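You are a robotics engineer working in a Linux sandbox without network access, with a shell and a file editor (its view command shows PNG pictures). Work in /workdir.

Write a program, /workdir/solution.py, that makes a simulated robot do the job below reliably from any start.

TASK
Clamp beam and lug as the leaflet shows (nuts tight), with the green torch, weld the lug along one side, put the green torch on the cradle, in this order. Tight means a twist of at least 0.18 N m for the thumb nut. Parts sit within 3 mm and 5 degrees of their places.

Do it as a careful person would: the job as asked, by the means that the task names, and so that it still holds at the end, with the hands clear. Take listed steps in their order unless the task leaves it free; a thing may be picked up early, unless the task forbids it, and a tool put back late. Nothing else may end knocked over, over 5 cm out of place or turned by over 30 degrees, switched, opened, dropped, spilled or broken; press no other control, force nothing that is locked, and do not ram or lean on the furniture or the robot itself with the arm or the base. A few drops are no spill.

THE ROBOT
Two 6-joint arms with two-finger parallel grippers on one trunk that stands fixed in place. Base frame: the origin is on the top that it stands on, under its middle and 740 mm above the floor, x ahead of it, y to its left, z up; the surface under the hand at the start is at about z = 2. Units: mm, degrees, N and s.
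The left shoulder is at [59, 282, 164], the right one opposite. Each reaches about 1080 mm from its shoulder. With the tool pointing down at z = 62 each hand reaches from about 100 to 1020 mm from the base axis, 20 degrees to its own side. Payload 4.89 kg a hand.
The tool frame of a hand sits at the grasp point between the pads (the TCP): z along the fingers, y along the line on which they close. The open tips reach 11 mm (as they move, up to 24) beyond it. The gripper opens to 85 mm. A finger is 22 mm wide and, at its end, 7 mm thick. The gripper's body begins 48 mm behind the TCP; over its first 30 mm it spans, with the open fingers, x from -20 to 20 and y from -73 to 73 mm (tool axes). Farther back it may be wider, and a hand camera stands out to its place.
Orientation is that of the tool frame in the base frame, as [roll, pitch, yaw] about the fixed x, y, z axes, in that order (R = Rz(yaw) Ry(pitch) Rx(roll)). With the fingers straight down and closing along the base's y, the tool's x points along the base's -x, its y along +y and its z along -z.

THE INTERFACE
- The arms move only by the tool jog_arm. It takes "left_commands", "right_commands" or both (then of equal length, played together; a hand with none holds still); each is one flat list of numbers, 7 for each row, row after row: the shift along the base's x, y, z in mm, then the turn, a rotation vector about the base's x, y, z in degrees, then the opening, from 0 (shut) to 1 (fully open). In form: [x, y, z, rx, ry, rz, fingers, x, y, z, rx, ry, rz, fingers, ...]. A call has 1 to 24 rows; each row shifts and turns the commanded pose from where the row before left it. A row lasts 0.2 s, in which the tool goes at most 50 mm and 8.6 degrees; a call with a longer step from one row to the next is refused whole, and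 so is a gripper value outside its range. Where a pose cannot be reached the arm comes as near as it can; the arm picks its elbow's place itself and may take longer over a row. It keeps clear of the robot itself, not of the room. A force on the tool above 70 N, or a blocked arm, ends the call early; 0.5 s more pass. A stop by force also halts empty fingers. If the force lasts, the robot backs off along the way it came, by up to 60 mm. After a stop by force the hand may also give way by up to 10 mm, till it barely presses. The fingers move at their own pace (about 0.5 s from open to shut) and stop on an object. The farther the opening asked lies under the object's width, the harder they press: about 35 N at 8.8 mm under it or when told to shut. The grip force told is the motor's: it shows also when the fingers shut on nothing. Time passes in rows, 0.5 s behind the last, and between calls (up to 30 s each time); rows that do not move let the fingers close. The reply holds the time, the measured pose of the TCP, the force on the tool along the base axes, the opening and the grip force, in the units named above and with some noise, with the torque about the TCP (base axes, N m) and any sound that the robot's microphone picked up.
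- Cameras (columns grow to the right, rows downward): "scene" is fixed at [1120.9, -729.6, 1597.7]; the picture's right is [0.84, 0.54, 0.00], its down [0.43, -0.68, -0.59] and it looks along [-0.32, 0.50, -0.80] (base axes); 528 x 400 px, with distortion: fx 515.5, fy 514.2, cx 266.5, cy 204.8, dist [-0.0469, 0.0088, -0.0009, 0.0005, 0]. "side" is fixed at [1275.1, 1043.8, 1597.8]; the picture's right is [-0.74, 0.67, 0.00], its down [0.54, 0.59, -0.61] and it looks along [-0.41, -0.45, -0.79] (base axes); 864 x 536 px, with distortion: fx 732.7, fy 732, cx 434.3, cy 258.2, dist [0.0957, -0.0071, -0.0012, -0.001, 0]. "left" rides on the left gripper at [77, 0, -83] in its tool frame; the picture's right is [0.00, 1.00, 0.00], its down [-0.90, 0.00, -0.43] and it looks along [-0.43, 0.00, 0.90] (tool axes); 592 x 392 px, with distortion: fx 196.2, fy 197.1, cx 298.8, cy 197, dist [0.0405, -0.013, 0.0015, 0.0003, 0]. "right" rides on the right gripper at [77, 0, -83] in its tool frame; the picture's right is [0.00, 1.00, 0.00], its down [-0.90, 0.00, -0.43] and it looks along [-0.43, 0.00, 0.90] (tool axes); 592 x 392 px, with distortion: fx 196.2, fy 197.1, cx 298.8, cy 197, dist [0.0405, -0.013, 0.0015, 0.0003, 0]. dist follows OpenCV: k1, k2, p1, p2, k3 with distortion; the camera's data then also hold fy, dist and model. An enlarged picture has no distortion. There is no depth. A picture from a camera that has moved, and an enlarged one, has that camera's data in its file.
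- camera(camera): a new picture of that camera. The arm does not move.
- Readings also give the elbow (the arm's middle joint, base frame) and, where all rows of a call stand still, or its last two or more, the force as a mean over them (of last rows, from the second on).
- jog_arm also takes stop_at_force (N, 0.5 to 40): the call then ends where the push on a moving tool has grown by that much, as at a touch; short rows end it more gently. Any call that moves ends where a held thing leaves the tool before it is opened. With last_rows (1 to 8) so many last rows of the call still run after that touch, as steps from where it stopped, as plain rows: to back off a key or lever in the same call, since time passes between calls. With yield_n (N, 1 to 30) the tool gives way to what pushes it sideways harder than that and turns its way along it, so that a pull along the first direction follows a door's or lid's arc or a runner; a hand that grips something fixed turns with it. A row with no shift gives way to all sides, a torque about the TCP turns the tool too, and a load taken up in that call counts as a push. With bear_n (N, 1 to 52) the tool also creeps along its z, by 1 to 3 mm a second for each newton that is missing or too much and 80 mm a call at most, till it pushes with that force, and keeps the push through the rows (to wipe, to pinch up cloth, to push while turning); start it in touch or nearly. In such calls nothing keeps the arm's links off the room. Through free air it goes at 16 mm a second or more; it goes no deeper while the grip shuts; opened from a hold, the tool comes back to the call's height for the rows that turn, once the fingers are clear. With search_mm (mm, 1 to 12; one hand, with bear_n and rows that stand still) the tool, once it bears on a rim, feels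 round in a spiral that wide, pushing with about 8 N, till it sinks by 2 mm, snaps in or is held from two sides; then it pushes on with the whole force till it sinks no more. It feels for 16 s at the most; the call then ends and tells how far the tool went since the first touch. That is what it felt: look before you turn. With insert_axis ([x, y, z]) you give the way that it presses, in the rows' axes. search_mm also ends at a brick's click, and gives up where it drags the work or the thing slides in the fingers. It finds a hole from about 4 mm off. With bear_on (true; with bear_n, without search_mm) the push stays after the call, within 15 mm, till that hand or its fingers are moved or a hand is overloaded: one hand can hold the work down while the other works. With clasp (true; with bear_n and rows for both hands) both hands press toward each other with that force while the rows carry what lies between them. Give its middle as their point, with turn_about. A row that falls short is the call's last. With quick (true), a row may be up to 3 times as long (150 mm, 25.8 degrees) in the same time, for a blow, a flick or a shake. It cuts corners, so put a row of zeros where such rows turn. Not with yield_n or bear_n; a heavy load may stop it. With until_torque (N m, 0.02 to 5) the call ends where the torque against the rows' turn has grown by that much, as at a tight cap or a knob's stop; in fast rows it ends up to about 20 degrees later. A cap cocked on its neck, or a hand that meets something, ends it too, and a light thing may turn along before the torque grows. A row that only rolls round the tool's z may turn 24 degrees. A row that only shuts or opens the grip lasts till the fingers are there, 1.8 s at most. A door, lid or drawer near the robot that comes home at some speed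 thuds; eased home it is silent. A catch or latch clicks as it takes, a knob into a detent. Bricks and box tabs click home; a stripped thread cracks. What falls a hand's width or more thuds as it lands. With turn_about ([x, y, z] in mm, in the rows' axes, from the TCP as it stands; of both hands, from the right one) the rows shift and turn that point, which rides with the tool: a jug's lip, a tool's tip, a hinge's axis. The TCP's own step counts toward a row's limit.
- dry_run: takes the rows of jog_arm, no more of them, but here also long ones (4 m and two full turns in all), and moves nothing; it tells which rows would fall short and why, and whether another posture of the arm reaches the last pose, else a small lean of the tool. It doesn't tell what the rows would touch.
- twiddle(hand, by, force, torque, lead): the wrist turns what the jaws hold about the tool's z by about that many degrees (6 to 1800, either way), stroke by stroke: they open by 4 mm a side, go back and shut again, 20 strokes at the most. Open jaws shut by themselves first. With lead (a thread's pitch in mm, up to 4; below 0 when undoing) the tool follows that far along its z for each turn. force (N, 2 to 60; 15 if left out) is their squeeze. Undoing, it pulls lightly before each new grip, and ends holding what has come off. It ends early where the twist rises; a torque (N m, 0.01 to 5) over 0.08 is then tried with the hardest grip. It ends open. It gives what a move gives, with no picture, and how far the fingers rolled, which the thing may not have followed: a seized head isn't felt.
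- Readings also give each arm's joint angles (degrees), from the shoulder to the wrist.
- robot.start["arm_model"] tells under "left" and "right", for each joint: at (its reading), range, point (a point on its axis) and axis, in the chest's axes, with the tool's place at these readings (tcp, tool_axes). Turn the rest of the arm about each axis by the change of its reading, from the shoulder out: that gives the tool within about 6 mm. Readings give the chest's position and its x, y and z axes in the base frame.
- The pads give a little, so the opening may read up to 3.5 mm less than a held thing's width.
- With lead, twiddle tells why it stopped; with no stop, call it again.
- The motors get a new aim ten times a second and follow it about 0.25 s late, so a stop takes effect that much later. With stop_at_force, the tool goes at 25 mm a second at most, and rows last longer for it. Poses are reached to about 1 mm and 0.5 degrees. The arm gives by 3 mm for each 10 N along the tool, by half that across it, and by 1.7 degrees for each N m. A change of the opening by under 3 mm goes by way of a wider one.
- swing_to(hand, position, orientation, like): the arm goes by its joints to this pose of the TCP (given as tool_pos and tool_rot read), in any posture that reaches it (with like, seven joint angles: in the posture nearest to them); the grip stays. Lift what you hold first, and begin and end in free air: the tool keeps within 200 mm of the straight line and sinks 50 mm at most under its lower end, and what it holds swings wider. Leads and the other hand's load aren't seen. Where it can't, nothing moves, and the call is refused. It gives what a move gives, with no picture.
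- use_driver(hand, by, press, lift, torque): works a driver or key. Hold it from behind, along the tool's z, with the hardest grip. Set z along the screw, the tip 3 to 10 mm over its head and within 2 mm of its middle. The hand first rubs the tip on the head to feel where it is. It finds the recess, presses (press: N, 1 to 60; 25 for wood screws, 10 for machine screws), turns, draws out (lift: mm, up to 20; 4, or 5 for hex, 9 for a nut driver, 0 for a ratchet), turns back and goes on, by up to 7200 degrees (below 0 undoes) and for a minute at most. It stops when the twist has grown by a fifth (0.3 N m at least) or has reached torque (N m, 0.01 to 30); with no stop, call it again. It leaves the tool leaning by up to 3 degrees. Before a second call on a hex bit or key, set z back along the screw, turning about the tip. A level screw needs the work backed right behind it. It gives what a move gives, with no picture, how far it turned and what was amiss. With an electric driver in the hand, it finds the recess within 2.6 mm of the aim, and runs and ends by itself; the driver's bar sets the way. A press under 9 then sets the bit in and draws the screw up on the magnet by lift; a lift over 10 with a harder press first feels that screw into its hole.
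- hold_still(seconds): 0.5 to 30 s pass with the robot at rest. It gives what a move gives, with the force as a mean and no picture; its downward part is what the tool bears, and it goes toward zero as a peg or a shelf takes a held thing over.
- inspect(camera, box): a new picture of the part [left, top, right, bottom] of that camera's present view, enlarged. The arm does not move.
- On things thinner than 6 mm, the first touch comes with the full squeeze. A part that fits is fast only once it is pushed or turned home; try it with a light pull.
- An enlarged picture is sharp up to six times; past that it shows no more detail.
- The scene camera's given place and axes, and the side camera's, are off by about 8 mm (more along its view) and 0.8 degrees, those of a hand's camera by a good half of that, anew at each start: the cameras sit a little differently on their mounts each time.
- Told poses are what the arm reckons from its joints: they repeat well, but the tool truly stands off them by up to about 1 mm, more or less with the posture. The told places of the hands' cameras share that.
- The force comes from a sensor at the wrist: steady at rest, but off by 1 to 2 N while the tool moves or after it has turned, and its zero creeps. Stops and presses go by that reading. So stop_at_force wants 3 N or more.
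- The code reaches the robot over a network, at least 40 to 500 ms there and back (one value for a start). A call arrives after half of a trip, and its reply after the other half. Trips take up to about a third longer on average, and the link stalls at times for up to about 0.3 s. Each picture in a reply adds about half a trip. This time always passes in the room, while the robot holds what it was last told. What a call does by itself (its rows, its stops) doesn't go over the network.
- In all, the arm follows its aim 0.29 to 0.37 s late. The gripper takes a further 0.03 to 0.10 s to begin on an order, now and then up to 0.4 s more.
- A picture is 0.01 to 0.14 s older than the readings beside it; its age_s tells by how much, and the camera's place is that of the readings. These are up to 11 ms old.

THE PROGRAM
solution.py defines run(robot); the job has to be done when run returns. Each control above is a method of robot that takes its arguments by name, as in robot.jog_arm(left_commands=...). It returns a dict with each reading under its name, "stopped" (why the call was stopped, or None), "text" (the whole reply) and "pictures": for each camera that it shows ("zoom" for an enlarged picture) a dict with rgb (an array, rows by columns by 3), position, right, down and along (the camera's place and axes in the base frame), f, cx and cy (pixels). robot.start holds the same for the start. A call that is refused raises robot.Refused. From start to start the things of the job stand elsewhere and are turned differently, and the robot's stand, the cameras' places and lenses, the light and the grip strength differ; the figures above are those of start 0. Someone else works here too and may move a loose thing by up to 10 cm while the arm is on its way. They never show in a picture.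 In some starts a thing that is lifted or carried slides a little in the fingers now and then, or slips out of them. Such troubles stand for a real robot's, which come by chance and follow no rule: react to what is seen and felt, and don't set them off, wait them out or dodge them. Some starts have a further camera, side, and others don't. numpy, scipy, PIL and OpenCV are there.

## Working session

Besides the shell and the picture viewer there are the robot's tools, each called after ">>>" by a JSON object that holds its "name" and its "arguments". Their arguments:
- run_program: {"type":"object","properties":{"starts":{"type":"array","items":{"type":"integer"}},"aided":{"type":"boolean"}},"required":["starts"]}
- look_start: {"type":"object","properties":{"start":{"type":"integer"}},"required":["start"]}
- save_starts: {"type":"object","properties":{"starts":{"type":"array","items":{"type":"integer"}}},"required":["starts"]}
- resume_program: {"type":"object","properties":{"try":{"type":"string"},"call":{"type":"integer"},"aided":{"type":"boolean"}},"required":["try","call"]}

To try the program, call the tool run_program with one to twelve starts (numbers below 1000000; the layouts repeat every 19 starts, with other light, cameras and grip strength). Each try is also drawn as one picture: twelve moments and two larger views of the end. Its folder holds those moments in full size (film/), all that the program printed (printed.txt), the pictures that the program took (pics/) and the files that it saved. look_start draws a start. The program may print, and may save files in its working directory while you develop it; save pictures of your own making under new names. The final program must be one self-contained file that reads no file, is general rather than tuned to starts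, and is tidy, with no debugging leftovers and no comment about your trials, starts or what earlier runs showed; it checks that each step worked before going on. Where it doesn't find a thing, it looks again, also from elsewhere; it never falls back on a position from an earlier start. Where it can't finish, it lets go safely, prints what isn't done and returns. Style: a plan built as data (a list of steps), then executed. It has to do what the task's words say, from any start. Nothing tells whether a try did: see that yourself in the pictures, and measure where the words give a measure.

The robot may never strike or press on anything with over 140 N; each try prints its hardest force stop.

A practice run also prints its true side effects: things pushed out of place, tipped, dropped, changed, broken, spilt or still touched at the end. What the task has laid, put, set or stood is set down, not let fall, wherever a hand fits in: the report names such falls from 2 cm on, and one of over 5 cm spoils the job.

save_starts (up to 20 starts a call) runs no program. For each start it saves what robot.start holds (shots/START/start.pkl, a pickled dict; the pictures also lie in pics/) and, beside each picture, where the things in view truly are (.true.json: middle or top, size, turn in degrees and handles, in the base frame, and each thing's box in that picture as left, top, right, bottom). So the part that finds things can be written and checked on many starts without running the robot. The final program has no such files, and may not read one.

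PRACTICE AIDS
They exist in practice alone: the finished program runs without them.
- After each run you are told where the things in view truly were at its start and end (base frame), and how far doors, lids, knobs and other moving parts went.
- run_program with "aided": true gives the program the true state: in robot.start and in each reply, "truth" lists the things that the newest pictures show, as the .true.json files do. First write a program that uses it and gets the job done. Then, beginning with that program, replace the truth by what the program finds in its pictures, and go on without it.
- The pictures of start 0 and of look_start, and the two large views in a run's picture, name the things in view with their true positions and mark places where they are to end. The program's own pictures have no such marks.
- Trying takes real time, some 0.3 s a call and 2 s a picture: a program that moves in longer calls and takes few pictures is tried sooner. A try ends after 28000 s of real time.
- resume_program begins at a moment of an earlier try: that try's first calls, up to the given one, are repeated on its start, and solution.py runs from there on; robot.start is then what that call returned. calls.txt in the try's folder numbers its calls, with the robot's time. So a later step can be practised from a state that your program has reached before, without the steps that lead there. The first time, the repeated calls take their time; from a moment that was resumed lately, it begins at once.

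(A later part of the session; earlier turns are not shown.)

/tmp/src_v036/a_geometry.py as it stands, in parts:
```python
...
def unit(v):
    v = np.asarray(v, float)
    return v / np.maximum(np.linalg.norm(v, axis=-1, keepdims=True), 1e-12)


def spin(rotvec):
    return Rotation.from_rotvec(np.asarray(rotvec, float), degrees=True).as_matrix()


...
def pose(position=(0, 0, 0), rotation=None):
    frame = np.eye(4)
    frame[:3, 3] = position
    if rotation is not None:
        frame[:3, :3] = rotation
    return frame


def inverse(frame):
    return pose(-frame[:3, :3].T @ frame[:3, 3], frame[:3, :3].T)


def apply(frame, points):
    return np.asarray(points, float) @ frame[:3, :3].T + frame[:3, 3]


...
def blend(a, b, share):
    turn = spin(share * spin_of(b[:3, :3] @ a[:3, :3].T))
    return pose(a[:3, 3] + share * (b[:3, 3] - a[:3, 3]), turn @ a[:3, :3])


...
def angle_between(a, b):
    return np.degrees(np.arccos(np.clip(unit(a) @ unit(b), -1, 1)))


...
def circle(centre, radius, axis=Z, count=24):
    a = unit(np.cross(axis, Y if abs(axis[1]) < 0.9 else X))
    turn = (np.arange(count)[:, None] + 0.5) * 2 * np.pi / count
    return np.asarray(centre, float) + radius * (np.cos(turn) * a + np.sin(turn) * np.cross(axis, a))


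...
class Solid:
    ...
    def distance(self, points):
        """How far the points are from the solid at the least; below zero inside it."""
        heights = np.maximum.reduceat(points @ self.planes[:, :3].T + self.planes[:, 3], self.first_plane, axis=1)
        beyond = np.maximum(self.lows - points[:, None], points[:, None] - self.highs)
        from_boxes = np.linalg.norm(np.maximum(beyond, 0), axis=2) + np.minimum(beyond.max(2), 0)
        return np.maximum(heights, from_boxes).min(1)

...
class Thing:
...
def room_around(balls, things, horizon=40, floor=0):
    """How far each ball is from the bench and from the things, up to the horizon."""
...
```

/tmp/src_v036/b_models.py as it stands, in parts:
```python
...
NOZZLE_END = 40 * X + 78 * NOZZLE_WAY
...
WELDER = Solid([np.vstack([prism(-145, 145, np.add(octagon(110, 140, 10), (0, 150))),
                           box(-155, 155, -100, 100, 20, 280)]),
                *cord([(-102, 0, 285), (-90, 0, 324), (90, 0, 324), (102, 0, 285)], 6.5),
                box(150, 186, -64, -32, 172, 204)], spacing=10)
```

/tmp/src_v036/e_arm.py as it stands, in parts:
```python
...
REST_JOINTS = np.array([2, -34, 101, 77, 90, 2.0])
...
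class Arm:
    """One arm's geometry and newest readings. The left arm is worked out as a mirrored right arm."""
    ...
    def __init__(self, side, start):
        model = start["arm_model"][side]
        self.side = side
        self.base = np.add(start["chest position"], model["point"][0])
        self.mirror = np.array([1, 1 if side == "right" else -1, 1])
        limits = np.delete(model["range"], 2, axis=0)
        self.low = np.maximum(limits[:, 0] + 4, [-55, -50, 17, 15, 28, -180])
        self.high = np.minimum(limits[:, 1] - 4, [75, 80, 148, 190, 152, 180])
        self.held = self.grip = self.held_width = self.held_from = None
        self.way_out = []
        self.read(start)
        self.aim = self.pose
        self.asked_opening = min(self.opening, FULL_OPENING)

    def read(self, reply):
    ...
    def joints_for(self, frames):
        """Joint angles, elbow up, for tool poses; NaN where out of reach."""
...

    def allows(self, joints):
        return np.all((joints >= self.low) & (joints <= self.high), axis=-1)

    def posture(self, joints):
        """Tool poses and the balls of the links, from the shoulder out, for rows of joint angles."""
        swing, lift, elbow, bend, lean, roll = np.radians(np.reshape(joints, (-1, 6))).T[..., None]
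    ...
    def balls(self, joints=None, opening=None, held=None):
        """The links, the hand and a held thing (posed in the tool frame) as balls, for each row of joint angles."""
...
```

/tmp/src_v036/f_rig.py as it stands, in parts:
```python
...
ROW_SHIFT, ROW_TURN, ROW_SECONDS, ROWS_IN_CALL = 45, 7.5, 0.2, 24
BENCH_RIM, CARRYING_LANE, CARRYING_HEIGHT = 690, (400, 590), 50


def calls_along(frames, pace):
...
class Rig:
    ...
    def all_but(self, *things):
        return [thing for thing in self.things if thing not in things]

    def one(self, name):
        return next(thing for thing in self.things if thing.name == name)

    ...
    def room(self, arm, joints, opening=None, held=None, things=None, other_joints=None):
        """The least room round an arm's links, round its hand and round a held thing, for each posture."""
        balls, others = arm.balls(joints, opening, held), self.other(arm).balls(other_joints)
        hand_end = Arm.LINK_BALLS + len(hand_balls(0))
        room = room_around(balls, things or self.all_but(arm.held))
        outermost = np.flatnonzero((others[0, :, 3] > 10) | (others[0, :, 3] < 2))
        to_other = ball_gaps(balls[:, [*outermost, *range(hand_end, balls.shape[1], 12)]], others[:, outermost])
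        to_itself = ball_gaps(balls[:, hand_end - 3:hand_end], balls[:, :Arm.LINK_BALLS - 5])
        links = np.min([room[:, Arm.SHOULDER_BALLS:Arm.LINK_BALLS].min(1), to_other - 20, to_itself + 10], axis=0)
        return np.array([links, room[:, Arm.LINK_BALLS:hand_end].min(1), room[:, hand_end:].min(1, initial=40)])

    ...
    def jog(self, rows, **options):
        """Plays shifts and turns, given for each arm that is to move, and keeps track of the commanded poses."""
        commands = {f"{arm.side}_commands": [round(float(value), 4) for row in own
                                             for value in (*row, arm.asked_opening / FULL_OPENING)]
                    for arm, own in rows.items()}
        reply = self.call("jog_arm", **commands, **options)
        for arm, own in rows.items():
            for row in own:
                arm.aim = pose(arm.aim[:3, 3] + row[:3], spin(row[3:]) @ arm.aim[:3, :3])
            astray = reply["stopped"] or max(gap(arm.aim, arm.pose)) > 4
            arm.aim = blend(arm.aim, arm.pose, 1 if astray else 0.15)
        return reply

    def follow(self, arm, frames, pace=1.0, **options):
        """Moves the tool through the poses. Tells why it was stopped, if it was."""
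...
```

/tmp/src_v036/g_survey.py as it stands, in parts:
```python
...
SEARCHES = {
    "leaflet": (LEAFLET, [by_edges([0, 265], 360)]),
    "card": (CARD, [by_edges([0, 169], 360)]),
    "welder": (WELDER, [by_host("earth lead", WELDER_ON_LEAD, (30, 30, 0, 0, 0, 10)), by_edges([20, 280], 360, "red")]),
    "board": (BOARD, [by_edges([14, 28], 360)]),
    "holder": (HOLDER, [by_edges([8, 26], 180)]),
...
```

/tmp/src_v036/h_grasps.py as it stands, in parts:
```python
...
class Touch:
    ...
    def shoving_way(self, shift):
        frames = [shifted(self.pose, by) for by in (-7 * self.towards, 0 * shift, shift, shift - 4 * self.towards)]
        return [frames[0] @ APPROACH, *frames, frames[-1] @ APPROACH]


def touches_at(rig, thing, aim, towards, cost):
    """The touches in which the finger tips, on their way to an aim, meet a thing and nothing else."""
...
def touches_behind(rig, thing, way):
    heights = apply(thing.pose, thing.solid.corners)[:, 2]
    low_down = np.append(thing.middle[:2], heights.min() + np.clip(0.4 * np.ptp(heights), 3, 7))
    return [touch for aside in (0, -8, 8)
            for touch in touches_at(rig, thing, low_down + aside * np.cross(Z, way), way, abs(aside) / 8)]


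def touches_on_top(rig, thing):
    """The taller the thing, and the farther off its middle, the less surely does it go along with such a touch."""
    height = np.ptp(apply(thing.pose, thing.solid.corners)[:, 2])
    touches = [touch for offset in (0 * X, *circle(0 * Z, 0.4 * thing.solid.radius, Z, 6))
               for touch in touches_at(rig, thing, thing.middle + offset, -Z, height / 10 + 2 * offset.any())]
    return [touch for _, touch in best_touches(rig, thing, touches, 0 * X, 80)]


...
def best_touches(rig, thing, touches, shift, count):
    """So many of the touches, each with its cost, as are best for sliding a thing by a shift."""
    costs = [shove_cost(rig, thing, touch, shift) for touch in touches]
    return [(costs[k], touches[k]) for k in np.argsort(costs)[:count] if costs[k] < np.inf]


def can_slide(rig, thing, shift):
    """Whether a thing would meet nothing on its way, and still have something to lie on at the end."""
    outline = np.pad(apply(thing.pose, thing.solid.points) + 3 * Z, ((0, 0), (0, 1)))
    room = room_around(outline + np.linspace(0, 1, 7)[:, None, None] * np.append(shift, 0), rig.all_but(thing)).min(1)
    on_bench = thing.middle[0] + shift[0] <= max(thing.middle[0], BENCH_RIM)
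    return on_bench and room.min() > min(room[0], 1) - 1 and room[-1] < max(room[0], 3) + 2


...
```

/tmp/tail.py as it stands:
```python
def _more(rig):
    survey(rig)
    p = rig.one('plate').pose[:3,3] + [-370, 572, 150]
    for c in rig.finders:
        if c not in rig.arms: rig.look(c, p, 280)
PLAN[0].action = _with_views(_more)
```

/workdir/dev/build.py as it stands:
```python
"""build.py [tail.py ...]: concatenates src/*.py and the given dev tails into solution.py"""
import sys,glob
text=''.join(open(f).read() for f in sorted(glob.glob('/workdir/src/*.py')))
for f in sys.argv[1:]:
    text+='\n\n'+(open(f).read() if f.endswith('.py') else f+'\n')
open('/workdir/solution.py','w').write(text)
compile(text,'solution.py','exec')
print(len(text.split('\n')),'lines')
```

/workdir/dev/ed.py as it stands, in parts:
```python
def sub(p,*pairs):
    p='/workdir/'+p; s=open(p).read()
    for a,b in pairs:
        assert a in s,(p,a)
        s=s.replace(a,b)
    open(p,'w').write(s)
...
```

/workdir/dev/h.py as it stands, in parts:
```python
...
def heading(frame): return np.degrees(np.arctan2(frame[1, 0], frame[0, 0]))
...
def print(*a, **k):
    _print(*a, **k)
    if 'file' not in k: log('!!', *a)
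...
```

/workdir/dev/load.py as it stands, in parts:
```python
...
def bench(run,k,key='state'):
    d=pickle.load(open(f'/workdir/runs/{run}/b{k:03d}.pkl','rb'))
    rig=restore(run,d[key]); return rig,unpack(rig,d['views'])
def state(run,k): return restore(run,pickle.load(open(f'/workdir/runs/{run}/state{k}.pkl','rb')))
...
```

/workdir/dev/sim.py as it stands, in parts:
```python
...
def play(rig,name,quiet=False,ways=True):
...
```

```bash
cd /workdir && grep -n -E "self.low =|^WELDER|\"welder\"" runs/015_start36/solution.py runs/030_start145/solution.py | cut -c1-200; grep -h "find welder" runs/015_start36/log.txt runs/015_start65/log.txt runs/030_start145/log.txt; sed -n 276,281p runs/015_start36/log.txt | cut -c1-150; sed -n 338,348p runs/030_start145/log.txt | cut -c1-150; sed -n 471,478p runs/015_start65/log.txt | cut -c1-150;  sed -n 521,528p runs/015_start65/log.txt | cut -c1-150; grep -h -A8 '"bench welder"' shots/17/pics/*side.true.json | tr -d '\n ' | cut -c1-400; python - <<'E'
import json,glob
for f in glob.glob('/workdir/shots/17/pics/*.true.json'):
    for t in json.load(open(f))['things']:
        if 'welder' in t['name']: print(t)
E
```

```text
runs/015_start36/solution.py:283:WELDER = Solid([box(-158, 158, -95, 95, 16, 278)], spacing=8)
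runs/015_start36/solution.py:792:        self.low = np.maximum(limits[:, 0] + 4, [-55, -50, 17, 15, 28, -180])
runs/015_start36/solution.py:1133:    "welder": (WELDER, [by_edges([16, 278], 180, "red")]),
runs/015_start36/solution.py:1218:    find(rig, views, Thing("welder", WELDER, None))
runs/030_start145/solution.py:232:WELDER_ON_LEAD = pose([580, 365, 0]) @ turn_by(-90)
runs/030_start145/solution.py:287:WELDER = Solid([np.vstack([prism(-145, 145, np.add(octagon(110, 140, 10), (0, 150))),
runs/030_start145/solution.py:807:        self.low = np.maximum(limits[:, 0] + 4, [-55, -50, 17, 15, 28, -180])
runs/030_start145/solution.py:1162:    "welder": (WELDER, [by_host("earth lead", WELDER_ON_LEAD, (30, 30, 0, 0, 0, 10)), by_edges([20, 280], 360, "red")]),
runs/030_start145/solution.py:1251:    find_all(rig, views, [Thing(name, SEARCHES[name][0], None) for name in ("welder", "holder", "cradle")])
 find welder False 13 views  2s
 find welder True 13 views [119.9 820.7   0. ] h1.5 t0.0 0.71/219 1s
 find welder True 14 views [125.  730.7  -0. ] h0.1 t0.0 0.57/886 10s
  465 607.7s park/travel l [318.6 277.2 448.4] e[-0.1 0.4 -0.1] F[2.0 0.5 0.2] T[-0.05 0.25 -0.02] o46.7 g0.1
 find nut True 10 views [688.8 293.7  16. ] h-35.2 t180.0 0.75/958 0s
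 B59 leaflet 0.76/1390 shoe 0.69/1354 shoe 0.72/1119 strap 0.73/1969 strap 0.76/1743 nut 0.87/244 lug 0.69/691 torch 0.65/1531 beam 0.65/1153 card 0.8
 PLAN nut [463. 500.   8.] left w29 STOP to [660.5 370.2   0. ] h9.9 t0.0 cost 12.3 (6.6 0.7) lean 25 25 65s
  476 640.6s take/set_fingers l [318.4 277.0 448.4] e[-0.3 0.2 -0.1] F[1.2 0.8 0.3] T[-0.11 0.17 -0.01] o46.7 g0.0
  477 644.2s take/travel l [442.9 463.9 449.6] e[0.4 -0.3 0.7] F[-1.2 -1.9 2.0] T[0.34 -0.17 0.02] o46.7 g0.1
  557 1342.8s park/travel r [319.2 -276.6 448.9] e[0.3 0.1 0.2] F[-0.9 1.1 1.1] T[-0.12 -0.06 -0.08] o5.6 g0.1
 find lug True 10 views [408.2 454.6  11.6] h-62.0 t96.0 0.88/1059 0s
 B62 leaflet 0.62/1349 beam 0.76/1202 strap 0.72/1630 nut 0.73/377 torch 0.56/1646 shoe 0.79/852 shoe 0.79/1083 strap 0.72/1984 nut 0.74/450 card 0.78
 PLAN lug SHOVE [444. 474.   7.]
  568 1377.7s push/set_fingers l [319.0 277.5 447.9] e[0.2 0.4 -0.6] F[2.2 -2.2 -1.2] T[0.28 0.2 -0.07] o5.9 g0.0
  569 1383.4s push/travel l [501.6 514.5 63.1] e[1.0 0.5 -0.6] F[2.8 0.5 -1.9] T[-0.29 0.2 -0.4] o5.9 g0.0
  571 1389.4s push/feel_to l [485.8 456.5 29.5] e[0.9 1.0 0.8] F[0.0 5.5 0.6] T[-0.25 0.02 0.04] o5.6 g0.1
  573 1392.2s push/feel_to l [480.1 460.2 28.9] e[0.1 -0.2 0.2] F[1.2 -1.4 0.6] T[0.05 -0.01 -0.06] o5.6 g0.0
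  575 1398.1s push/feel_to l [448.2 489.1 30.6] e[3.6 -6.7 1.9] F[0.2 0.0 0.2] T[-0.02 0.01 -0.02] o5.9 g0.0 the left forearm leant on something, up t
  576 1400.7s push/withdraw l [468.4 544.4 65.7] e[0.8 -0.2 0.3] F[-0.2 0.2 0.1] T[-0.02 -0.02 0.03] o5.9 g0.0 the left forearm leant on something, up
  577 1404.4s park/travel l [319.1 276.9 448.2] e[0.3 -0.1 -0.3] F[-1.0 -2.0 -0.3] T[0.28 -0.16 0.03] o5.9 g0.1 hardest press of base, trunk or arm so
 PLAN lug SHOVE [339. 791.   1.]
  774 1414.6s push/set_fingers l [318.1 276.4 448.3] e[-0.5 -0.4 -0.3] F[0.3 -0.2 -1.2] T[0.18 -0.18 -0.1] o6.0 g0.0
  775 1418.9s push/travel l [429.5 772.2 74.8] e[-0.7 -0.2 -0.4] F[-0.1 0.6 -0.6] T[0.13 -0.05 0.04] o6.0 g0.1
  776 1423.6s push/feel_to l [384.3 797.5 28.4] e[-0.9 -1.0 0.1] F[0.1 0.3 -0.5] T[-0.01 0.06 0.05] o6.0 g0.0
  777 1425.1s push/feel_to l [380.3 794.4 28.7] e[0.3 -1.1 0.4] F[0.3 1.0 0.9] T[-0.02 -0.06 0.0] o6.0 g0.0
  778 1426.9s push/feel_to l [372.2 788.7 28.5] e[2.6 -0.8 0.2] F[-0.2 -0.5 -0.3] T[0.03 0.0 -0.05] o6.0 g0.1 the left forearm leant on something, up 
  779 1429.4s push/withdraw l [420.6 763.7 74.7] e[-0.2 -0.8 -0.5] F[-0.7 -0.7 0.4] T[0.03 -0.09 -0.13] o6.0 g0.1 the left forearm leant on something,
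  780 1433.7s park/travel l [317.9 276.5 448.3] e[-0.8 -0.4 -0.3] F[0.4 -1.4 -0.3] T[0.17 -0.05 -0.04] o6.0 g0.2 hardest press of base, trunk or arm s
 PLAN lug SHOVE [309. 797.   1.]
  852 1661.4s push/set_fingers l [318.6 276.8 448.5] e[-0.1 -0.0 -0.1] F[0.4 0.4 -0.8] T[0.07 -0.12 -0.11] o6.0 g0.0 hardest press of base, trunk or a
  853 1665.9s push/travel l [413.4 796.9 72.2] e[-0.2 -0.1 -0.8] F[0.0 0.6 -0.9] T[0.11 -0.08 0.02] o6.0 g0.1 hardest press of base, trunk or arm so f
  854 1670.5s push/feel_to l [361.6 796.6 26.2] e[-0.0 -0.4 0.0] F[0.7 0.2 0.3] T[-0.03 0.03 0.02] o6.0 g0.0 hardest press of base, trunk or arm so fa
  855 1672.0s push/feel_to l [355.9 796.6 26.4] e[0.3 -0.4 0.2] F[0.8 -0.2 -0.3] T[0.03 0.06 -0.04] o6.0 g0.0 hardest press of base, trunk or arm so f
  856 1674.2s push/feel_to l [346.6 796.6 26.1] e[3.0 -0.4 -0.1] F[-0.6 0.4 0.2] T[-0.05 -0.1 0.05] o6.0 g0.1 the left forearm leant on something, up 
  857 1676.7s push/withdraw l [402.4 796.8 73.1] e[-0.1 0.2 0.1] F[-0.2 0.8 0.3] T[-0.08 -0.05 0.08] o6.0 g0.0 the left forearm leant on something, up
  858 1681.0s park/travel l [318.0 277.2 449.0] e[-0.7 0.3 0.4] F[-0.5 -0.3 0.4] T[0.0 -0.07 -0.06] o6.0 g0.1 hardest press of base, trunk or arm so f
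```

```bash
cd /workdir && cat > /tmp/v4.py <<'E'
exec(open('/workdir/dev/load.py').read())
rig=state('038_start169',7); arm=rig.arms['left']
def show(name,tcp,back,P):
    z=-unit(np.array(back,float)); x=unit(np.cross(np.cross(z,Z),z)) if abs(z[2])<0.999 else -X
    q=arm.joints_for(pose(tcp,np.column_stack([x,np.cross(z,x),z])))[0]
    b=arm.posture(q)[1][0]
    a,e=b[18,:3],b[27,:3]
    pts=np.linspace(a,e,100); W=Thing('welder',WELDER,pose([125,P+581,0]))
    d=WELDER.distance(apply(inverse(W.pose),pts))
    loc=pts-[125,P+581,0]
    def boxd(lo,hi): return np.linalg.norm(np.maximum(np.maximum(lo-loc,loc-hi),0),axis=1).min().round()
    print(name,q.round(),'axis to welder',d.min().round(),'at',pts[d.argmin()].round(),d.argmin(),'box290',boxd(np.array([-155,-110,0]),np.array([155,110,290])),'box330',boxd(np.array([-155,-110,0]),np.array([155,110,330])),'elbow',a.round(),'end',e.round())
show('030_145',(448.2,489.1,30.6),(15.8,58,33.6),150)
show('030_145 ok',(480.1,460.2,28.9),(15.8,58,33.6),150)
show('030_145 out',(468.4,544.4,65.7),(15.8,58,33.6),150)
show('015_65a',(372.2,788.7,28.5),(45.2,-25.3,46.4),250)
show('015_65a ok',(380.3,794.4,28.7),(45.2,-25.3,46.4),250)
show('015_65b',(346.6,796.6,26.1),(51.8,0.3,46),250)
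show('015_65b ok',(355.9,796.6,26.1),(51.8,0.3,46),250)
show('038',(473.1,586.9,54.6),(0.12,0.9,0.39),200)
for az in range(0,200,30): show(f'015_36 {az}',(459.3,543.3,109.5),(np.cos(np.radians(az))*.42,np.sin(np.radians(az))*.42,.906),200)
E
python /tmp/v4.py
```

```text
030_145 [-46.  29. 112.  83.  66.  15.] axis to welder 57.0 at [334. 698. 307.] 75 box290 55.0 box330 35.0 elbow [205. 562. 538.] end [375. 741. 233.]
030_145 ok [-42.  30. 110.  84.  62.  18.] axis to welder 80.0 at [355. 673. 319.] 70 box290 79.0 box330 58.0 elbow [223. 556. 532.] end [410. 722. 230.]
030_145 out [-49.  30. 103.  74.  68.  13.] axis to welder 83.0 at [357. 750. 320.] 80 box290 80.0 box330 56.0 elbow [204. 574. 533.] end [394. 792. 269.]
015_65a [-45.  29. 115. 127. 136. -67.] axis to welder 71.0 at [346. 696. 270.] 83 box290 65.0 box330 64.0 elbow [210. 560. 536.] end [372. 723. 219.]
015_65a ok [-45.  30. 114. 126. 136. -67.] axis to welder 72.0 at [337. 685. 302.] 73 box290 68.0 box330 65.0 elbow [214. 563. 533.] end [380. 729. 219.]
015_65b [-52.  32. 103. 100. 126. -40.] axis to welder 61.0 at [337. 761. 309.] 76 box290 59.0 box330 38.0 elbow [207. 595. 523.] end [377. 812. 244.]
015_65b ok [-51.  33. 101.  99. 125. -39.] axis to welder 68.0 at [344. 761. 311.] 75 box290 66.0 box330 44.0 elbow [211. 597. 520.] end [387. 814. 245.]
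038 [-54.  35.  98.  70.  64.  12.] axis to welder 56.0 at [334. 790. 306.] 75 box290 54.0 box330 33.0 elbow [209. 615. 511.] end [374. 846. 240.]
015_36 0 [-29.  11. 113. 101. 102. -27.] axis to welder 171.0 at [419. 610. 367.] 99 box290 166.0 box330 145.0 elbow [132. 452. 582.] end [419. 610. 367.]
015_36 30 [-35.  11. 112.  98.  92.  -4.] axis to welder 147.0 at [381. 634. 386.] 92 box290 144.0 box330 120.0 elbow [129. 459. 582.] end [401. 647. 371.]
015_36 60 [-41.   8. 115. 100.  82.  18.] axis to welder 116.0 at [335. 648. 389.] 90 box290 111.0 box330 83.0 elbow [110. 454. 585.] end [358. 668. 369.]
015_36 90 [-46.   3. 122. 107.  73.  41.] axis to welder 75.0 at [302. 664. 361.] 99 box290 75.0 box330 39.0 elbow [ 82. 433. 588.] end [302. 664. 361.]
015_36 120 [-50.  -3. 131. 119.  67.  68.] axis to welder 71.0 at [248. 636. 345.] 99 box290 65.0 box330 38.0 elbow [ 52. 399. 589.] end [248. 636. 345.]
015_36 150 [-51.  -8. 140. 136.  65. 100.] axis to welder 83.0 at [210. 596. 322.] 99 box290 82.0 box330 75.0 elbow [ 28. 369. 585.] end [210. 596. 322.]
015_36 180 [-47. -10. 146. 154.  72. 136.] axis to welder 111.0 at [200. 560. 299.] 99 box290 111.0 box330 111.0 elbow [ 16. 362. 583.] end [200. 560. 299.]
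```

```bash
cd /workdir && grep -n -A14 "^def room_around" src/*.py; cat dev/ed.py; cat /tmp/g3.py; cat dev/sim.py
```

```text
src/a_geometry.py:210:def room_around(balls, things, horizon=40, floor=0):
src/a_geometry.py-211-    """How far each ball is from the bench and from the things, up to the horizon."""
src/a_geometry.py-212-    flat = balls.reshape(-1, 4)
src/a_geometry.py-213-    room = np.minimum(flat[:, 2] - flat[:, 3] - floor, horizon)
src/a_geometry.py-214-    for thing in things:
src/a_geometry.py-215-        local = apply(inverse(thing.pose), flat[:, :3])
src/a_geometry.py-216-        beyond = np.maximum(thing.solid.lows.min(0) - local, local - thing.solid.highs.max(0)).max(1)
src/a_geometry.py-217-        near = np.flatnonzero(beyond - flat[:, 3] < room)
src/a_geometry.py-218-        if len(near):
src/a_geometry.py-219-            room[near] = np.minimum(room[near], thing.solid.distance(local[near]) - flat[near, 3])
src/a_geometry.py-220-    return room.reshape(balls.shape[:-1])
def sub(p,*pairs):
    p='/workdir/'+p; s=open(p).read()
    for a,b in pairs:
        assert a in s,(p,a)
        s=s.replace(a,b)
    open(p,'w').write(s)
def between(p,a,b,new):
    p='/workdir/'+p; s=open(p).read()
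    i=s.index(a); j=s.index(b,i+1) if b else len(s)
    open(p,'w').write(s[:i]+new+s[j:])
exec(open('/workdir/dev/sim.py').read().split("if __name__")[0])
np.set_printoptions(precision=0,suppress=True,linewidth=200)
rig=state('021_start112',7); nut=[t for t in rig.all_but(*rig.fitted) if t.name=='nut'][0]; print(nut.middle)
tc,sh=choose_shove(rig,nut); q=tc.arm.joints_for(tc.shoving_way(sh)); print(tc.towards,sh,q[:,0],q[2],rig.room(tc.arm,q,6,None,rig.all_but(nut),REST_JOINTS)[0])
card=rig.one('card'); card.pose=shifted(card.pose,82*X)@turn_by(9)
for az in (150,120,90):
    R=spin(33*(spin(az*Z)@Y)); nut.pose=pose(np.array([459,505,12])-R@nut.solid.middle,R)
    m=choose_transfer(rig,[nut])
    if m:
        tool=m.take.place.pose@m.grasp.pose; q=m.arm.joints_for([tool,tool@APPROACH]); print(tell(m),q,why(rig,m.arm,nut,m.take.place.pose,m.grasp))
"""offline dry run of the planner, with travel"""
exec(open('/workdir/dev/load.py').read())
def go(rig,arm,goal):
    t=time.process_time()
    for k,r in enumerate((22,8)):
        way=rig.way_to(arm,goal,r)
        if way: break
    arm.joints=goal; arm.pose=arm.posture(goal)[0][0]
    t=time.process_time()-t
    return ('NOWAY' if not way else f"{len(way)}{'t'*k}")+(f'({t:.0f}s)' if t>3 else '')
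def play(rig,name,quiet=False,ways=True):
    out=[]
    for n in range(5):
        t=time.process_time()
        loose=[x for x in rig.all_but(*rig.fitted) if x.name==name]; m=choose_transfer(rig,loose)
        if not m:
            try: tc,sh=choose_shove(rig,loose[0]); a,fr=tc.arm,tc.shoving_way(sh)
            except Trouble as e: out.append('FAIL '+str(e)); return False,out
            sh=fr[3][:3,3]-fr[2][:3,3]; loose[0].pose=shifted(loose[0].pose,sh)
            out.append(f'{"DRAG" if tc.towards[2] < -0.5 else "SHOVE"} c{tc.cost} {a.side} {sh.round()} lean {angle_between(fr[0][:3,2],-Z):.0f} room {rig.room(a,a.joints_for(fr),6,None,rig.all_but(loose[0]),REST_JOINTS).min(1).round()} {time.process_time()-t:.0f}s'); continue
        s=tell(m)+f' {time.process_time()-t:.0f}s'; a=m.arm; a.opening=m.take.opening; w=[]
        if ways:
            tool=m.take.place.pose@m.grasp.pose; w.append(go(rig,a,a.joints_for(tool@APPROACH)[0]))
            a.held,a.grip,a.opening=m.thing,inverse(m.grasp.pose),m.grasp.width; a.joints=a.joints_for(shifted(tool,m.take.lift))[0]
            tool=m.leave.place.pose@m.grasp.pose; w.append(go(rig,a,a.joints_for(shifted(tool,(m.leave.place.lead_in+33)*Z))[0]))
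        m.thing.pose=(m.leave.place.tips_into or m.leave.place).pose.copy()
        if ways:
            a.held=None; a.opening=m.leave.opening; a.joints=a.joints_for(tool@APPROACH)[0]; w.append(go(rig,a,REST_JOINTS))
        out.append(s+' '+' '.join(w))
        if m.leave.place.is_seat:
            if name=='nut': m.thing.pose=shifted(m.thing.pose,-7*Z)
            rig.fitted.append(m.thing); return True,out
    return False,out+['LOOP']
if __name__=='__main__':
  for run in sys.argv[1:]:
    rig=world('/workdir/runs/'+run)[0] if run.startswith('007') else state(run,1)
    lines=[]
    for name in ('shoe','shoe','beam','strap','strap','nut','nut','lug'):
        ok,out=play(rig,name)
        if not ok or len(out)>1 or 'NOWAY' in out[0] or 't' in out[0].split('s ')[-1]: lines+=out
    print(run,*lines,sep='\n  ',flush=True)
```

```bash
cd /workdir && python - <<'E'
exec(open('dev/ed.py').read())
sub('src/f_rig.py',
("""BENCH_RIM, CARRYING_LANE, CARRYING_HEIGHT = 690, (400, 590), 50
""","""BENCH_RIM, CARRYING_LANE, CARRYING_HEIGHT = 690, (400, 590), 50
WELDER_MARGIN = 28
"""),
("""        links = np.min([room[:, Arm.SHOULDER_BALLS:Arm.LINK_BALLS].min(1), to_other - 20, to_itself + 10], axis=0)
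""","""        welders = [thing for thing in self.things if thing.name == "welder"]
        to_welder = room_around(balls[:, :Arm.LINK_BALLS] + [0, 0, 0, WELDER_MARGIN], welders, floor=-np.inf).min(1)
        to_things = room[:, Arm.SHOULDER_BALLS:Arm.LINK_BALLS].min(1)
        links = np.min([to_things, to_welder, to_other - 20, to_itself + 10], axis=0)
"""),
("""            arm.aim = blend(arm.aim, arm.pose, 1 if astray else 0.15)
""","""            arm.aim = blend(arm.aim, arm.pose, 1 if astray else 0.15)
            if "on something outside" in (reply["stopped"] or "") and arm.side in reply["stopped"]:
                arm.blocked_at = np.vstack([arm.blocked_at, arm.joints])
"""))
sub('src/e_arm.py',
("""        self.way_out = []
        self.read(start)
""","""        self.way_out = []
        self.blocked_at = np.empty((0, 6))
        self.read(start)
"""),
("""    def allows(self, joints):
        return np.all((joints >= self.low) & (joints <= self.high), axis=-1)
""","""    def allows(self, joints):
        \"\"\"Whether postures are within the joints' ranges, and unlike those in which a link has met something.\"\"\"
        blocked = np.any(np.abs(joints[..., None, :3] - self.blocked_at[:, :3]).max(-1) < 4, axis=-1)
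        return np.all((joints >= self.low) & (joints <= self.high), axis=-1) & ~blocked
"""))
sub('src/h_grasps.py',
("""    height = np.ptp(apply(thing.pose, thing.solid.corners)[:, 2])
    touches = [touch for offset in (0 * X, *circle(0 * Z, 0.4 * thing.solid.radius, Z, 6))
               for touch in touches_at(rig, thing, thing.middle + offset, -Z, height / 10 + 2 * offset.any())]
""","""    tallness = np.ptp(apply(thing.pose, thing.solid.corners)[:, 2]) / thing.solid.radius
    touches = [touch for offset in (0 * X, *circle(0 * Z, 0.4 * thing.solid.radius, Z, 6))
               for touch in touches_at(rig, thing, thing.middle + offset, -Z, 12 * tallness + 2 * offset.any())]
"""))
E
grep -n "allows(" src/*.py | cut -c1-150
cat > /tmp/g4.py <<'E'
exec(open('/workdir/dev/sim.py').read().split("if __name__")[0])
np.set_printoptions(precision=0,suppress=True,linewidth=200)
print([ (n,round(SEARCHES[n][0].radius)) for n in ('nut','lug','strap','shoe')])
rig=state('021_start112',7); nut=[t for t in rig.all_but(*rig.fitted) if t.name=='nut'][0]; print(nut.middle)
print(*play(rig,'nut')[1],sep='\n')
rig=bench('038_start169',1,'end')[0]
print(*play(rig,'nut')[1],sep='\n')
E
nproc; (python /tmp/g4.py > /tmp/g4.txt 2>&1 &) ; for r in 020_start89 021_start86 018_start64 020_start81; do python dev/sim.py $r > /tmp/sim_$r.txt 2>&1 & done; wait; sleep 20; cat /tmp/g4.txt /tmp/sim_020_start89.txt /tmp/sim_021_start86.txt /tmp/sim_018_start64.txt /tmp/sim_020_start81.txt; grep -A12 "nut SHOVE" runs/021_start112/log.txt | cut -c1-130
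```

```text
src/e_arm.py:97:    def allows(self, joints):
src/f_rig.py:76:        if arm.allows(bend) and fall_hazard(arm, legs) < fall_hazard(arm, way[k - 1:k + 2]) and clear(legs):
src/f_rig.py:248:        if not arm.allows(goal):
src/h_grasps.py:201:    if not arm.allows(joints).all() or np.ptp(joints[:, 5]) > 90:
src/h_grasps.py:249:        in_reach = arm.allows(arm.joints_for(tools)).reshape(above_bench.shape)
src/h_grasps.py:363:            for arm in rig.arms.values() for tool in tools[arm.allows(arm.joints_for(tools))]]
2
020_start89
  shoe [704.  11.] l w30 STOP to [490. 100.  72.] dn[-1. -0. -0.] cost 7.1 (0.2 0.3) lean 0 0 2s 2 6(4s) 2
  shoe [490. 100.] l w30  to [490. 305.  89.] dn[-0. -0. -1.] cost 2.4 (1.2 1.1) lean 45 45 2s 2 10(5s) 2
  shoe [ 731. -279.] l w30 STOP to [490. 100.  72.] dn[-1.  0. -0.] cost 9.0 (0.8 0.8) lean 35 35 2s 2 6(4s) 2
  shoe [490. 100.] l w30  to [490.  94.  89.] dn[ 0.  0. -1.] cost 2.4 (1.2 1.1) lean 45 45 1s 2 10(4s) 2
  strap [ 686. -133.] l w22 STOP to [660.  29.  24.] dn[ 0.2  0.  -1. ] cost 5.2 (0.2 0.0) lean 10 10 1s 2 7(4s) 2
  strap [660.  29.] l w41  to [490. 121. 151.] dn[ 0.  0. -1.] cost 0.5 (0.0 0.4) lean 0 10 1s 2 7(7s) 2
  nut [382. 581.] l w29 STOP to [660.  29.   9.] dn[-0.  0. -1.] cost 9.0 (3.0 0.9) lean 15 15 15s 2 10(7s) 2
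  nut [660.  29.] l w29  to [490. 320. 155.] dn[-0. -0. -1.] cost 0.6 (0.5 0.1) lean 0 0 2s 2 7(6s) 2
021_start86
  shoe [ 693. -155.] l w68 STOP to [490. 350.  72.] dn[-1.  0. -0.] cost 7.4 (0.3 0.2) lean 0 0 1s 2 7(5s) 2
  shoe [490. 350.] l w30  to [490. 356.  89.] dn[-0. -0. -1.] cost 2.4 (1.2 1.1) lean 45 45 1s 2 7(4s) 2
  nut [443. 623.] l w29 STOP to [660.  79.   9.] dn[ 0. -0. -1.] cost 8.5 (2.4 0.9) lean 15 15 17s 2 10(9s) 3
  nut [660.  79.] l w29  to [490. 370. 155.] dn[-0. -0. -1.] cost 0.6 (0.5 0.1) lean 0 0 2s 2 7(6s) 2
018_start64
  shoe [ 396. -168.] l w30 STOP to [489. 200.  72.] dn[-1.  0. -0.] cost 7.3 (0.4 0.2) lean 0 0 1s 2 10(6s) 2
  shoe [489. 200.] r w30  to [489. 306.  89.] dn[ 0.  0. -1.] cost 2.5 (1.2 1.1) lean 45 45 1s 4(8s) 10(5s) 2
  strap [355. 256.] l w22 STOP to [659. 285.  24.] dn[ 0.2 -0.  -1. ] cost 5.9 (0.1 0.2) lean 6 5 2s 2 10(6s) 2
  strap [659. 285.] l w41  to [489. 121. 151.] dn[-0. -0. -1.] cost 0.7 (0.2 0.4) lean 0 10 1s 2 7(6s) 2
  nut [459. 479.] l w29 STOP to [319. 115.   9.] dn[ 0.  0. -1.] cost 13.0 (5.7 2.2) lean 35 35 25s 2 10(7s) 3
  nut [319. 115.] l w29  to [489. 320. 155.] dn[ 0.  0. -1.] cost 0.5 (0.5 0.0) lean 0 0 3s 2 10(6s) 2
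020_start81
  shoe [420.  26.] l w68 STOP to [490. 349.  72.] dn[-1.  0. -0.] cost 7.3 (0.1 0.2) lean 0 0 1s 2 10(6s) 2
  shoe [490. 349.] l w30  to [490. 355.  89.] dn[-0. -0. -1.] cost 2.4 (1.2 1.1) lean 45 45 1s 2 7(4s) 2
 PLAN nut SHOVE [462. 498.   9.]
  394 754.3s push/set_fingers l [318.7 276.8 448.4] e[-0.2 -0.0 -0.2] F[1.3 1.3 1.0] T[-0.19 0.14 -0.08] o6.2 g0.1
  395 758.1s push/travel l [476.2 597.5 64.7] e[0.2 -0.1 0.2] F[-2.3 1.5 2.9] T[0.08 -0.32 0.06] o6.2 g0.0
  397 764.2s push/feel_to l [460.2 538.0 30.6] e[-0.1 -1.0 1.1] F[-0.1 0.2 0.3] T[0.03 0.0 0.0] o6.2 g0.0
  399 767.0s push/feel_to l [462.2 531.6 30.9] e[0.1 -0.7 1.4] F[0.0 0.7 -0.2] T[-0.08 0.01 0.01] o6.2 g0.1
  401 770.8s push/feel_to l [467.6 510.3 30.5] e[-0.2 -0.7 1.0] F[0.0 0.0 0.1] T[0.02 0.02 0.0] o6.2 g0.2
  402 773.4s push/withdraw l [482.0 572.7 66.3] e[-0.4 0.0 0.8] F[0.0 -0.6 -0.4] T[-0.02 -0.02 -0.02] o6.2 g0.1
  403 778.5s park/travel l [318.7 276.7 449.2] e[-0.1 -0.2 0.6] F[3.4 -0.4 -1.7] T[0.23 0.42 0.22] o6.2 g0.0
 find card True 4 views [270.8 281.9   0. ] h9.4 t0.0 0.65/602 1s
 find nut True 7 views [460.  476.2   0. ] h-17.0 t0.0 0.65/304 1s
 B55 leaflet 0.71/737 beam 0.74/737 shoe 0.73/640 nut 0.69/310 lug 0.65/380 torch 0.60/877 shoe 0.70/720 strap 0.71/1041 strap 0.6
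 PLAN nut [460. 476.   9.] left w29 STOP to [660.  29.   0.] h-20.0 t0.0 cost 12.6 (4.6 1.0) lean 25 25 19s
  411 803.4s take/set_fingers l [318.7 276.8 449.2] e[-0.1 -0.1 0.5] F[3.5 -0.6 -1.7] T[0.25 0.43 0.23] o47.2 g0.1
```

```bash
cd /workdir && sleep 60; cat /tmp/g4.txt; ps aux | grep g4.py | head -3
```

```text
agent    14978  0.0  0.0   4320  2632 ?        S    22:25   0:00 grep g4.py
```

```bash
cd /workdir && cat > /tmp/g5.py <<'E'
exec(open('/workdir/dev/sim.py').read().split("if __name__")[0])
np.set_printoptions(precision=0,suppress=True,linewidth=200)
rig=state('021_start112',7); thing=[t for t in rig.all_but(*rig.fitted) if t.name=='nut'][0]; print(thing.middle)
for t in rig.things:
    if t.name in('torch','cradle','holder','lug','card'): print(t.name,t.pose[:3,3],round(heading(t.pose)))
print('nozzle',apply(rig.one('torch').pose,NOZZLE_END))
on_top=touches_on_top(rig,thing); print(len(on_top))
for way in spin(np.outer(np.arange(0, 360, 22.5), Z)) @ rig.one("plate").pose[:3, 0]:
    shifts = list(itertools.takewhile(lambda shift: can_slide(rig, thing, shift), np.outer(SHOVE_LENGTHS, way)))
    if not shifts: print(round(heading(pose(rotation=np.column_stack([way,way,way])))),'no slide'); continue
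    tb=touches_behind(rig,thing,way)
    out=[]
    for sh in shifts[:3]:
        for c,t in best_touches(rig,thing,tb,sh,1):
            q=t.arm.joints_for(t.shoving_way(sh))
            out.append(f"{c:.1f} {t.arm.side[0]} aside{t.cost} lean {angle_between(t.pose[:3,2],-Z):.0f} sw{q[:,0].min():.0f} room{rig.room(t.arm,q,6,None,rig.all_but(thing),REST_JOINTS).min(1)[:2]}")
        for c,t in best_touches(rig,thing,on_top,sh,1): out.append(f'(top {c:.1f})')
    print(round(np.degrees(np.arctan2(way[1],way[0]))),len(tb),*out,flush=True)
E
timeout 300 python /tmp/g5.py; cat /tmp/g4.txt
```

```text
[462. 498.   9.]
card [189. 279.   0.] 0
holder [390. 457.   0.] 90
cradle [583. 544.   0.] 25
lug [389. 457.   7.] 90
torch [525. 518.  84.] -155
nozzle [439. 477.  30.]
1
90 22 (top 24.1) (top 24.3) (top 24.7)
113 41
135 43
158 41
-180 42 6.5 l aside1.0 lean 48 sw-7 room[31.  2.]
-157 56 5.7 l aside1.0 lean 48 sw-5 room[17.  2.]
-135 82 5.4 l aside1.0 lean 60 sw-6 room[38.  2.]
-112 123 9.4 l aside1.0 lean 60 sw-50 room[8. 7.]
-90 183 8.3 l aside1.0 lean 48 sw-45 room[26.  2.]
-67 217 7.7 l aside1.0 lean 48 sw-45 room[18.  3.]
-45 195 6.8 l aside0.0 lean 60 sw-46 room[23.  3.]
-22 146 6.8 l aside1.0 lean 60 sw-46 room[22.  6.] (top 25.6)
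0 69 7.1 l aside1.0 lean 60 sw-46 room[20.  5.] (top 24.1)
23 20 (top 24.1) (top 25.0)
45 0 (top 24.1) (top 24.2) (top 26.3)
68 8 5.7 l aside1.0 lean 48 sw-7 room[32.  1.] (top 24.1) (top 24.2) (top 24.4)
```

```bash
cd /workdir && python dev/build.py dev/h.py "RESUME=('037_start169',7); LAST=8" && cat /tmp/g4.txt
```

```text
2334 lines
```

>>> {"name": "resume_program", "arguments": {"try": "036_start169", "call": 493}}

```text
start 169: the program ran to its end; ended at 1975 s after 426 calls; force stops 0; side effects: lw card was pushed out of place; picture: runs/039_start169/film.png
truly, at the start (base frame, mm): beam shoe middle [723.0, -21.0, 30.0], turned 178.0 degrees; forked strap middle [693.0, -148.0, 24.0], turned -104.0 degrees; beam shoe middle [610.0, -84.0, 61.0], turned 90.0 degrees; forked strap middle [389.0, -153.0, 24.0], turned 69.0 degrees; narrow beam middle [684.0, 197.0, 40.0], turned 110.0 degrees; lifting lug middle [390.0, 460.0, 49.0], turned 90.0 degrees; thumb nut middle [659.0, 354.0, 9.0], turned 34.0 degrees; thumb nut middle [462.0, 500.0, 9.0], turned 179.0 degrees; green torch middle [553.0, 532.0, 63.0], turned 115.0 degrees; cradle top [553.0, 532.0, 69.0], turned 115.0 degrees; green torch trigger middle [551.0, 552.0, 85.0], slid to -0.0 (shut 0.0, open 5.0); leaflet middle [189.0, -130.0, 133.0], turned 96.0 degrees
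truly, at the end (base frame, mm): beam shoe middle [490.0, 306.0, 89.0], turned 90.0 degrees; forked strap middle [490.0, 121.0, 151.0], turned -90.0 degrees; beam shoe middle [490.0, 94.0, 89.0], turned -91.0 degrees; forked strap middle [490.0, 279.0, 151.0], turned 90.0 degrees; narrow beam middle [490.0, 200.0, 92.0], turned 90.0 degrees; lifting lug middle [390.0, 460.0, 49.0], turned 90.0 degrees; thumb nut middle [490.0, 80.0, 149.0], turned 64.0 degrees; thumb nut middle [450.0, 502.0, 12.0], turned 161.0 degrees; green torch middle [553.0, 532.0, 63.0], turned 115.0 degrees; cradle top [553.0, 532.0, 69.0], turned 115.0 degrees; weld card middle [274.0, 282.0, 84.0], turned 99.0 degrees; leaflet middle [189.0, -130.0, 133.0], turned 96.0 degrees
truly, parts that move: green torch trigger slides from 0 (shut) to 5 (open) mm: -0 at the start, -0 to -0 on the way, -0 at the end; bench welder switch turns from 0 (shut) to 90 (open) degrees: 90 at the start, 90 to 90 on the way, 90 at the end
screw the second nut tight: the nut is nowhere to be seen
screw the second nut tight: the nut is nowhere to be seen
Not done: screw the second nut tight
```

```bash
cd /workdir && cat /tmp/g4.txt; pkill -f g4.py; grep -v -E "tour/|park/|GOAL" runs/039_start169/log.txt | sed -E 's/ e\[[^]]*\]//; s/ T\[[^]]*\]//' | cut -c1-170 | head -70
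```

```text
[('nut', 17), ('lug', 52), ('strap', 65), ('shoe', 66)]
[462. 498.   9.]
SHOVE c1.0 left [  5. -13.  -0.] lean 48 room [18.  3. 40.] 207s
nut [467. 485.] l w29 STOP to [320.  29.   9.] dn[-0.  0. -1.] cost 14.3 (5.4 1.9) lean 35 35 20s 3 10(11s) 2
nut [320.  29.] l w29  to [490. 319. 155.] dn[ 0.  0. -1.] cost 0.5 (0.5 0.0) lean 0 0 3s 2 10(6s) 2
DRAG c22.711101028204617 left [ 54. 129.   0.] lean 48 room [30.  5. 40.] 255s
nut [513. 635.] l w29  to [490. 320. 156.] dn[ 0. -0. -1.] cost 3.9 (3.9 0.0) lean 42 0 1s 2 7(11s) 2
STEP 7 screw the second nut tight (call 494, 1s)
 find card True 6 views [271.2 283.1   0. ] h9.3 t0.0 0.76/1120 1s
 find nut True 10 views [457.9 500.3   6.4] h-31.3 t41.5 0.60/559 10s
 B1 leaflet 0.68/1216 beam 0.71/1163 shoe 0.71/939 shoe 0.79/1236 strap 0.73/1699 strap 0.70/1913 nut 0.79/454 lug 0.67/678 torch 0.64/1990 card 0.78/1120 nut 0.57/296
 PLAN nut SHOVE [459. 506.  13.]
 PLAN DRAG left c22.65069057226214 by [99. 99.  0.] at [467. 526.  42.] lean 48 233s
  505 851.7s push/set_fingers l [319.2 276.8 448.6] F[-0.9 -0.5 0.9] o6.4 g0.0
  506 856.6s push/travel l [492.7 571.6 95.9] F[0.2 0.9 0.2] o6.4 g0.0
  508 862.5s push/feel_to l [467.1 527.0 49.3] F[-0.8 -0.7 1.2] o6.4 g0.0
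  509 863.9s push/drag l [467.0 526.8 47.5] F[0.1 0.0 -0.2] o6.4 g0.1
  510 865.3s push/drag l [467.0 526.8 44.2] F[0.5 0.3 -0.6] o6.4 g0.1
  511 866.7s push/drag l [467.0 526.8 41.0] F[-0.6 -0.7 0.9] o6.4 g0.0
  512 868.0s push/drag l [467.3 527.0 39.1] F[0.2 0.6 0.2] o6.4 g0.1
  513 869.4s push/drag l [467.4 526.9 36.2] F[0.2 -0.4 0.9] o6.4 g0.1
  514 870.8s push/drag l [472.9 531.9 33.9] F[-0.8 0.6 -0.2] o6.4 g0.1
  515 872.2s push/drag l [478.2 537.9 30.6] F[1.2 -0.1 0.1] o6.4 g0.0
  516 873.6s push/drag l [484.2 543.0 27.9] F[0.3 -0.2 0.2] o6.4 g0.1
  517 876.2s push/withdraw l [510.6 587.9 78.7] F[-0.3 -0.3 -0.3] o6.4 g0.1
 find nut False 10 views  41s
 find nut True 22 views [455.2 497.1   7.7] h-31.6 t42.1 0.58/934 14s
 B2 leaflet 0.66/1211 beam 0.71/1163 shoe 0.71/939 shoe 0.78/1236 strap 0.73/1705 strap 0.70/1913 nut 0.79/454 lug 0.67/678 torch 0.63/1988 card 0.76/1120 nut 0.49/276
 PLAN nut SHOVE [456. 503.  14.]
 PLAN DRAG left c22.77234903396596 by [99. 99.  0.] at [464. 523.  43.] lean 48 246s
  557 994.3s push/set_fingers l [319.1 277.3 448.8] F[-1.1 -1.0 -0.4] o5.5 g0.1
  558 999.3s push/travel l [490.3 567.9 97.3] F[-0.7 0.0 0.0] o5.5 g0.1
  560 1005.2s push/feel_to l [465.1 522.8 51.0] F[0.4 0.6 -0.2] o5.5 g0.1
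  561 1006.6s push/drag l [465.0 523.2 48.4] F[-0.2 -0.5 0.1] o5.5 g0.0
  562 1007.9s push/drag l [464.7 522.8 46.4] F[0.6 0.1 0.4] o5.5 g0.0
  563 1009.3s push/drag l [464.9 522.9 43.5] F[-0.3 -0.5 -0.5] o5.5 g0.0
  564 1010.7s push/drag l [464.8 522.8 41.3] F[0.0 0.6 0.1] o5.5 g0.1
  565 1012.1s push/drag l [465.6 523.5 39.3] F[1.0 0.5 3.0] o5.3 g0.1
  566 1013.5s push/drag l [470.0 528.9 37.0] F[0.4 -0.1 -0.3] o5.5 g0.0
  567 1014.9s push/drag l [476.1 534.0 35.0] F[-0.7 -0.2 -0.1] o5.5 g0.1
  568 1016.3s push/drag l [481.3 540.0 32.1] F[-0.1 -0.9 0.0] o5.5 g0.1
  569 1017.6s push/drag l [487.3 544.7 30.4] F[0.0 0.6 0.1] o5.5 g0.1
  570 1020.2s push/withdraw l [513.9 589.5 81.5] F[-0.5 0.2 -0.5] o5.5 g0.0
 find nut False 10 views  49s
 find nut True 22 views [454.1 496.5   7.8] h-4.3 t43.7 0.56/791 57s
 B3 leaflet 0.67/1213 beam 0.71/1167 shoe 0.71/939 shoe 0.79/1236 strap 0.72/1707 strap 0.70/1921 nut 0.81/454 lug 0.66/678 torch 0.63/1990 card 0.77/1123 nut 0.48/208
 PLAN nut SHOVE [455. 502.  14.]
 PLAN DRAG left c23.012662267803762 by [99. 99.  0.] at [463. 522.  43.] lean 48 242s
  610 1139.0s push/set_fingers l [319.0 276.2 448.3] F[-1.9 -0.6 -0.5] o5.9 g0.1
  611 1142.7s push/travel l [489.4 567.7 96.8] F[-0.2 0.3 -0.6] o5.9 g0.1
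  613 1148.5s push/feel_to l [464.6 522.3 49.5] F[-0.2 0.3 0.7] o5.9 g0.0
  614 1149.9s push/drag l [464.1 522.4 47.5] F[-0.2 0.3 0.2] o5.9 g0.0
  615 1151.3s push/drag l [464.3 522.3 45.0] F[0.4 0.6 0.2] o5.9 g0.0
  616 1152.7s push/drag l [464.1 522.4 42.2] F[-0.2 -0.5 -0.2] o5.9 g0.1
  617 1154.1s push/drag l [465.0 522.7 40.0] F[-0.1 0.1 1.5] o5.9 g0.0
  618 1155.5s push/drag l [464.5 522.7 37.8] F[1.0 0.1 1.3] o5.9 g0.2
  619 1156.8s push/drag l [469.0 528.1 34.6] F[-0.3 -0.3 -0.1] o5.9 g0.1
  620 1158.2s push/drag l [474.8 533.0 31.9] F[-0.5 0.4 0.0] o5.9 g0.1
  621 1159.6s push/drag l [480.5 539.3 29.4] F[0.4 0.4 -0.6] o5.9 g0.1
  622 1162.2s push/withdraw l [506.3 584.3 79.9] F[0.7 0.9 -0.7] o5.9 g0.2
 find nut False 10 views  43s
 find nut False 22 views  43s
 find nut False 22 views  48s
 find nut True 22 views [451.6 497.    6.4] h11.5 t41.9 0.50/627 39s
 B4 leaflet 0.66/1212 beam 0.70/1167 shoe 0.72/939 shoe 0.79/1236 strap 0.73/1707 strap 0.69/1919 nut 0.78/454 lug 0.67/678 torch 0.62/1988 card 0.78/1122 nut 0.44/274
 PLAN nut SHOVE [453. 503.  13.]
 PLAN DRAG left c22.6575888242101 by [99. 99.  0.] at [461. 523.  42.] lean 48 153s
  718 1437.1s push/set_fingers l [318.8 277.0 448.2] F[-0.7 0.3 -0.3] o5.5 g0.1
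  719 1440.8s push/travel l [486.4 568.3 96.0] F[1.2 0.0 -0.4] o5.5 g0.0
  721 1446.7s push/feel_to l [461.1 522.7 49.3] F[-0.6 0.5 0.7] o5.5 g0.0
  722 1448.1s push/drag l [460.7 522.8 46.7] F[-0.2 0.1 -0.2] o5.5 g0.0
  723 1449.5s push/drag l [460.6 522.7 44.1] F[0.0 -0.6 -0.2] o5.5 g0.0
  724 1450.8s push/drag l [460.8 522.7 40.7] F[0.9 0.4 0.2] o5.5 g0.0
  725 1452.2s push/drag l [461.1 523.1 38.8] F[1.0 0.1 2.0] o5.3 g0.0
  726 1453.6s push/drag l [461.4 523.4 37.1] F[0.4 0.2 1.0] o5.5 g0.0
  727 1455.0s push/drag l [466.6 527.9 33.6] F[-0.4 -0.1 0.1] o5.5 g0.1
  728 1456.4s push/drag l [472.5 533.2 31.1] F[-0.1 0.0 0.3] o5.5 g0.1
```

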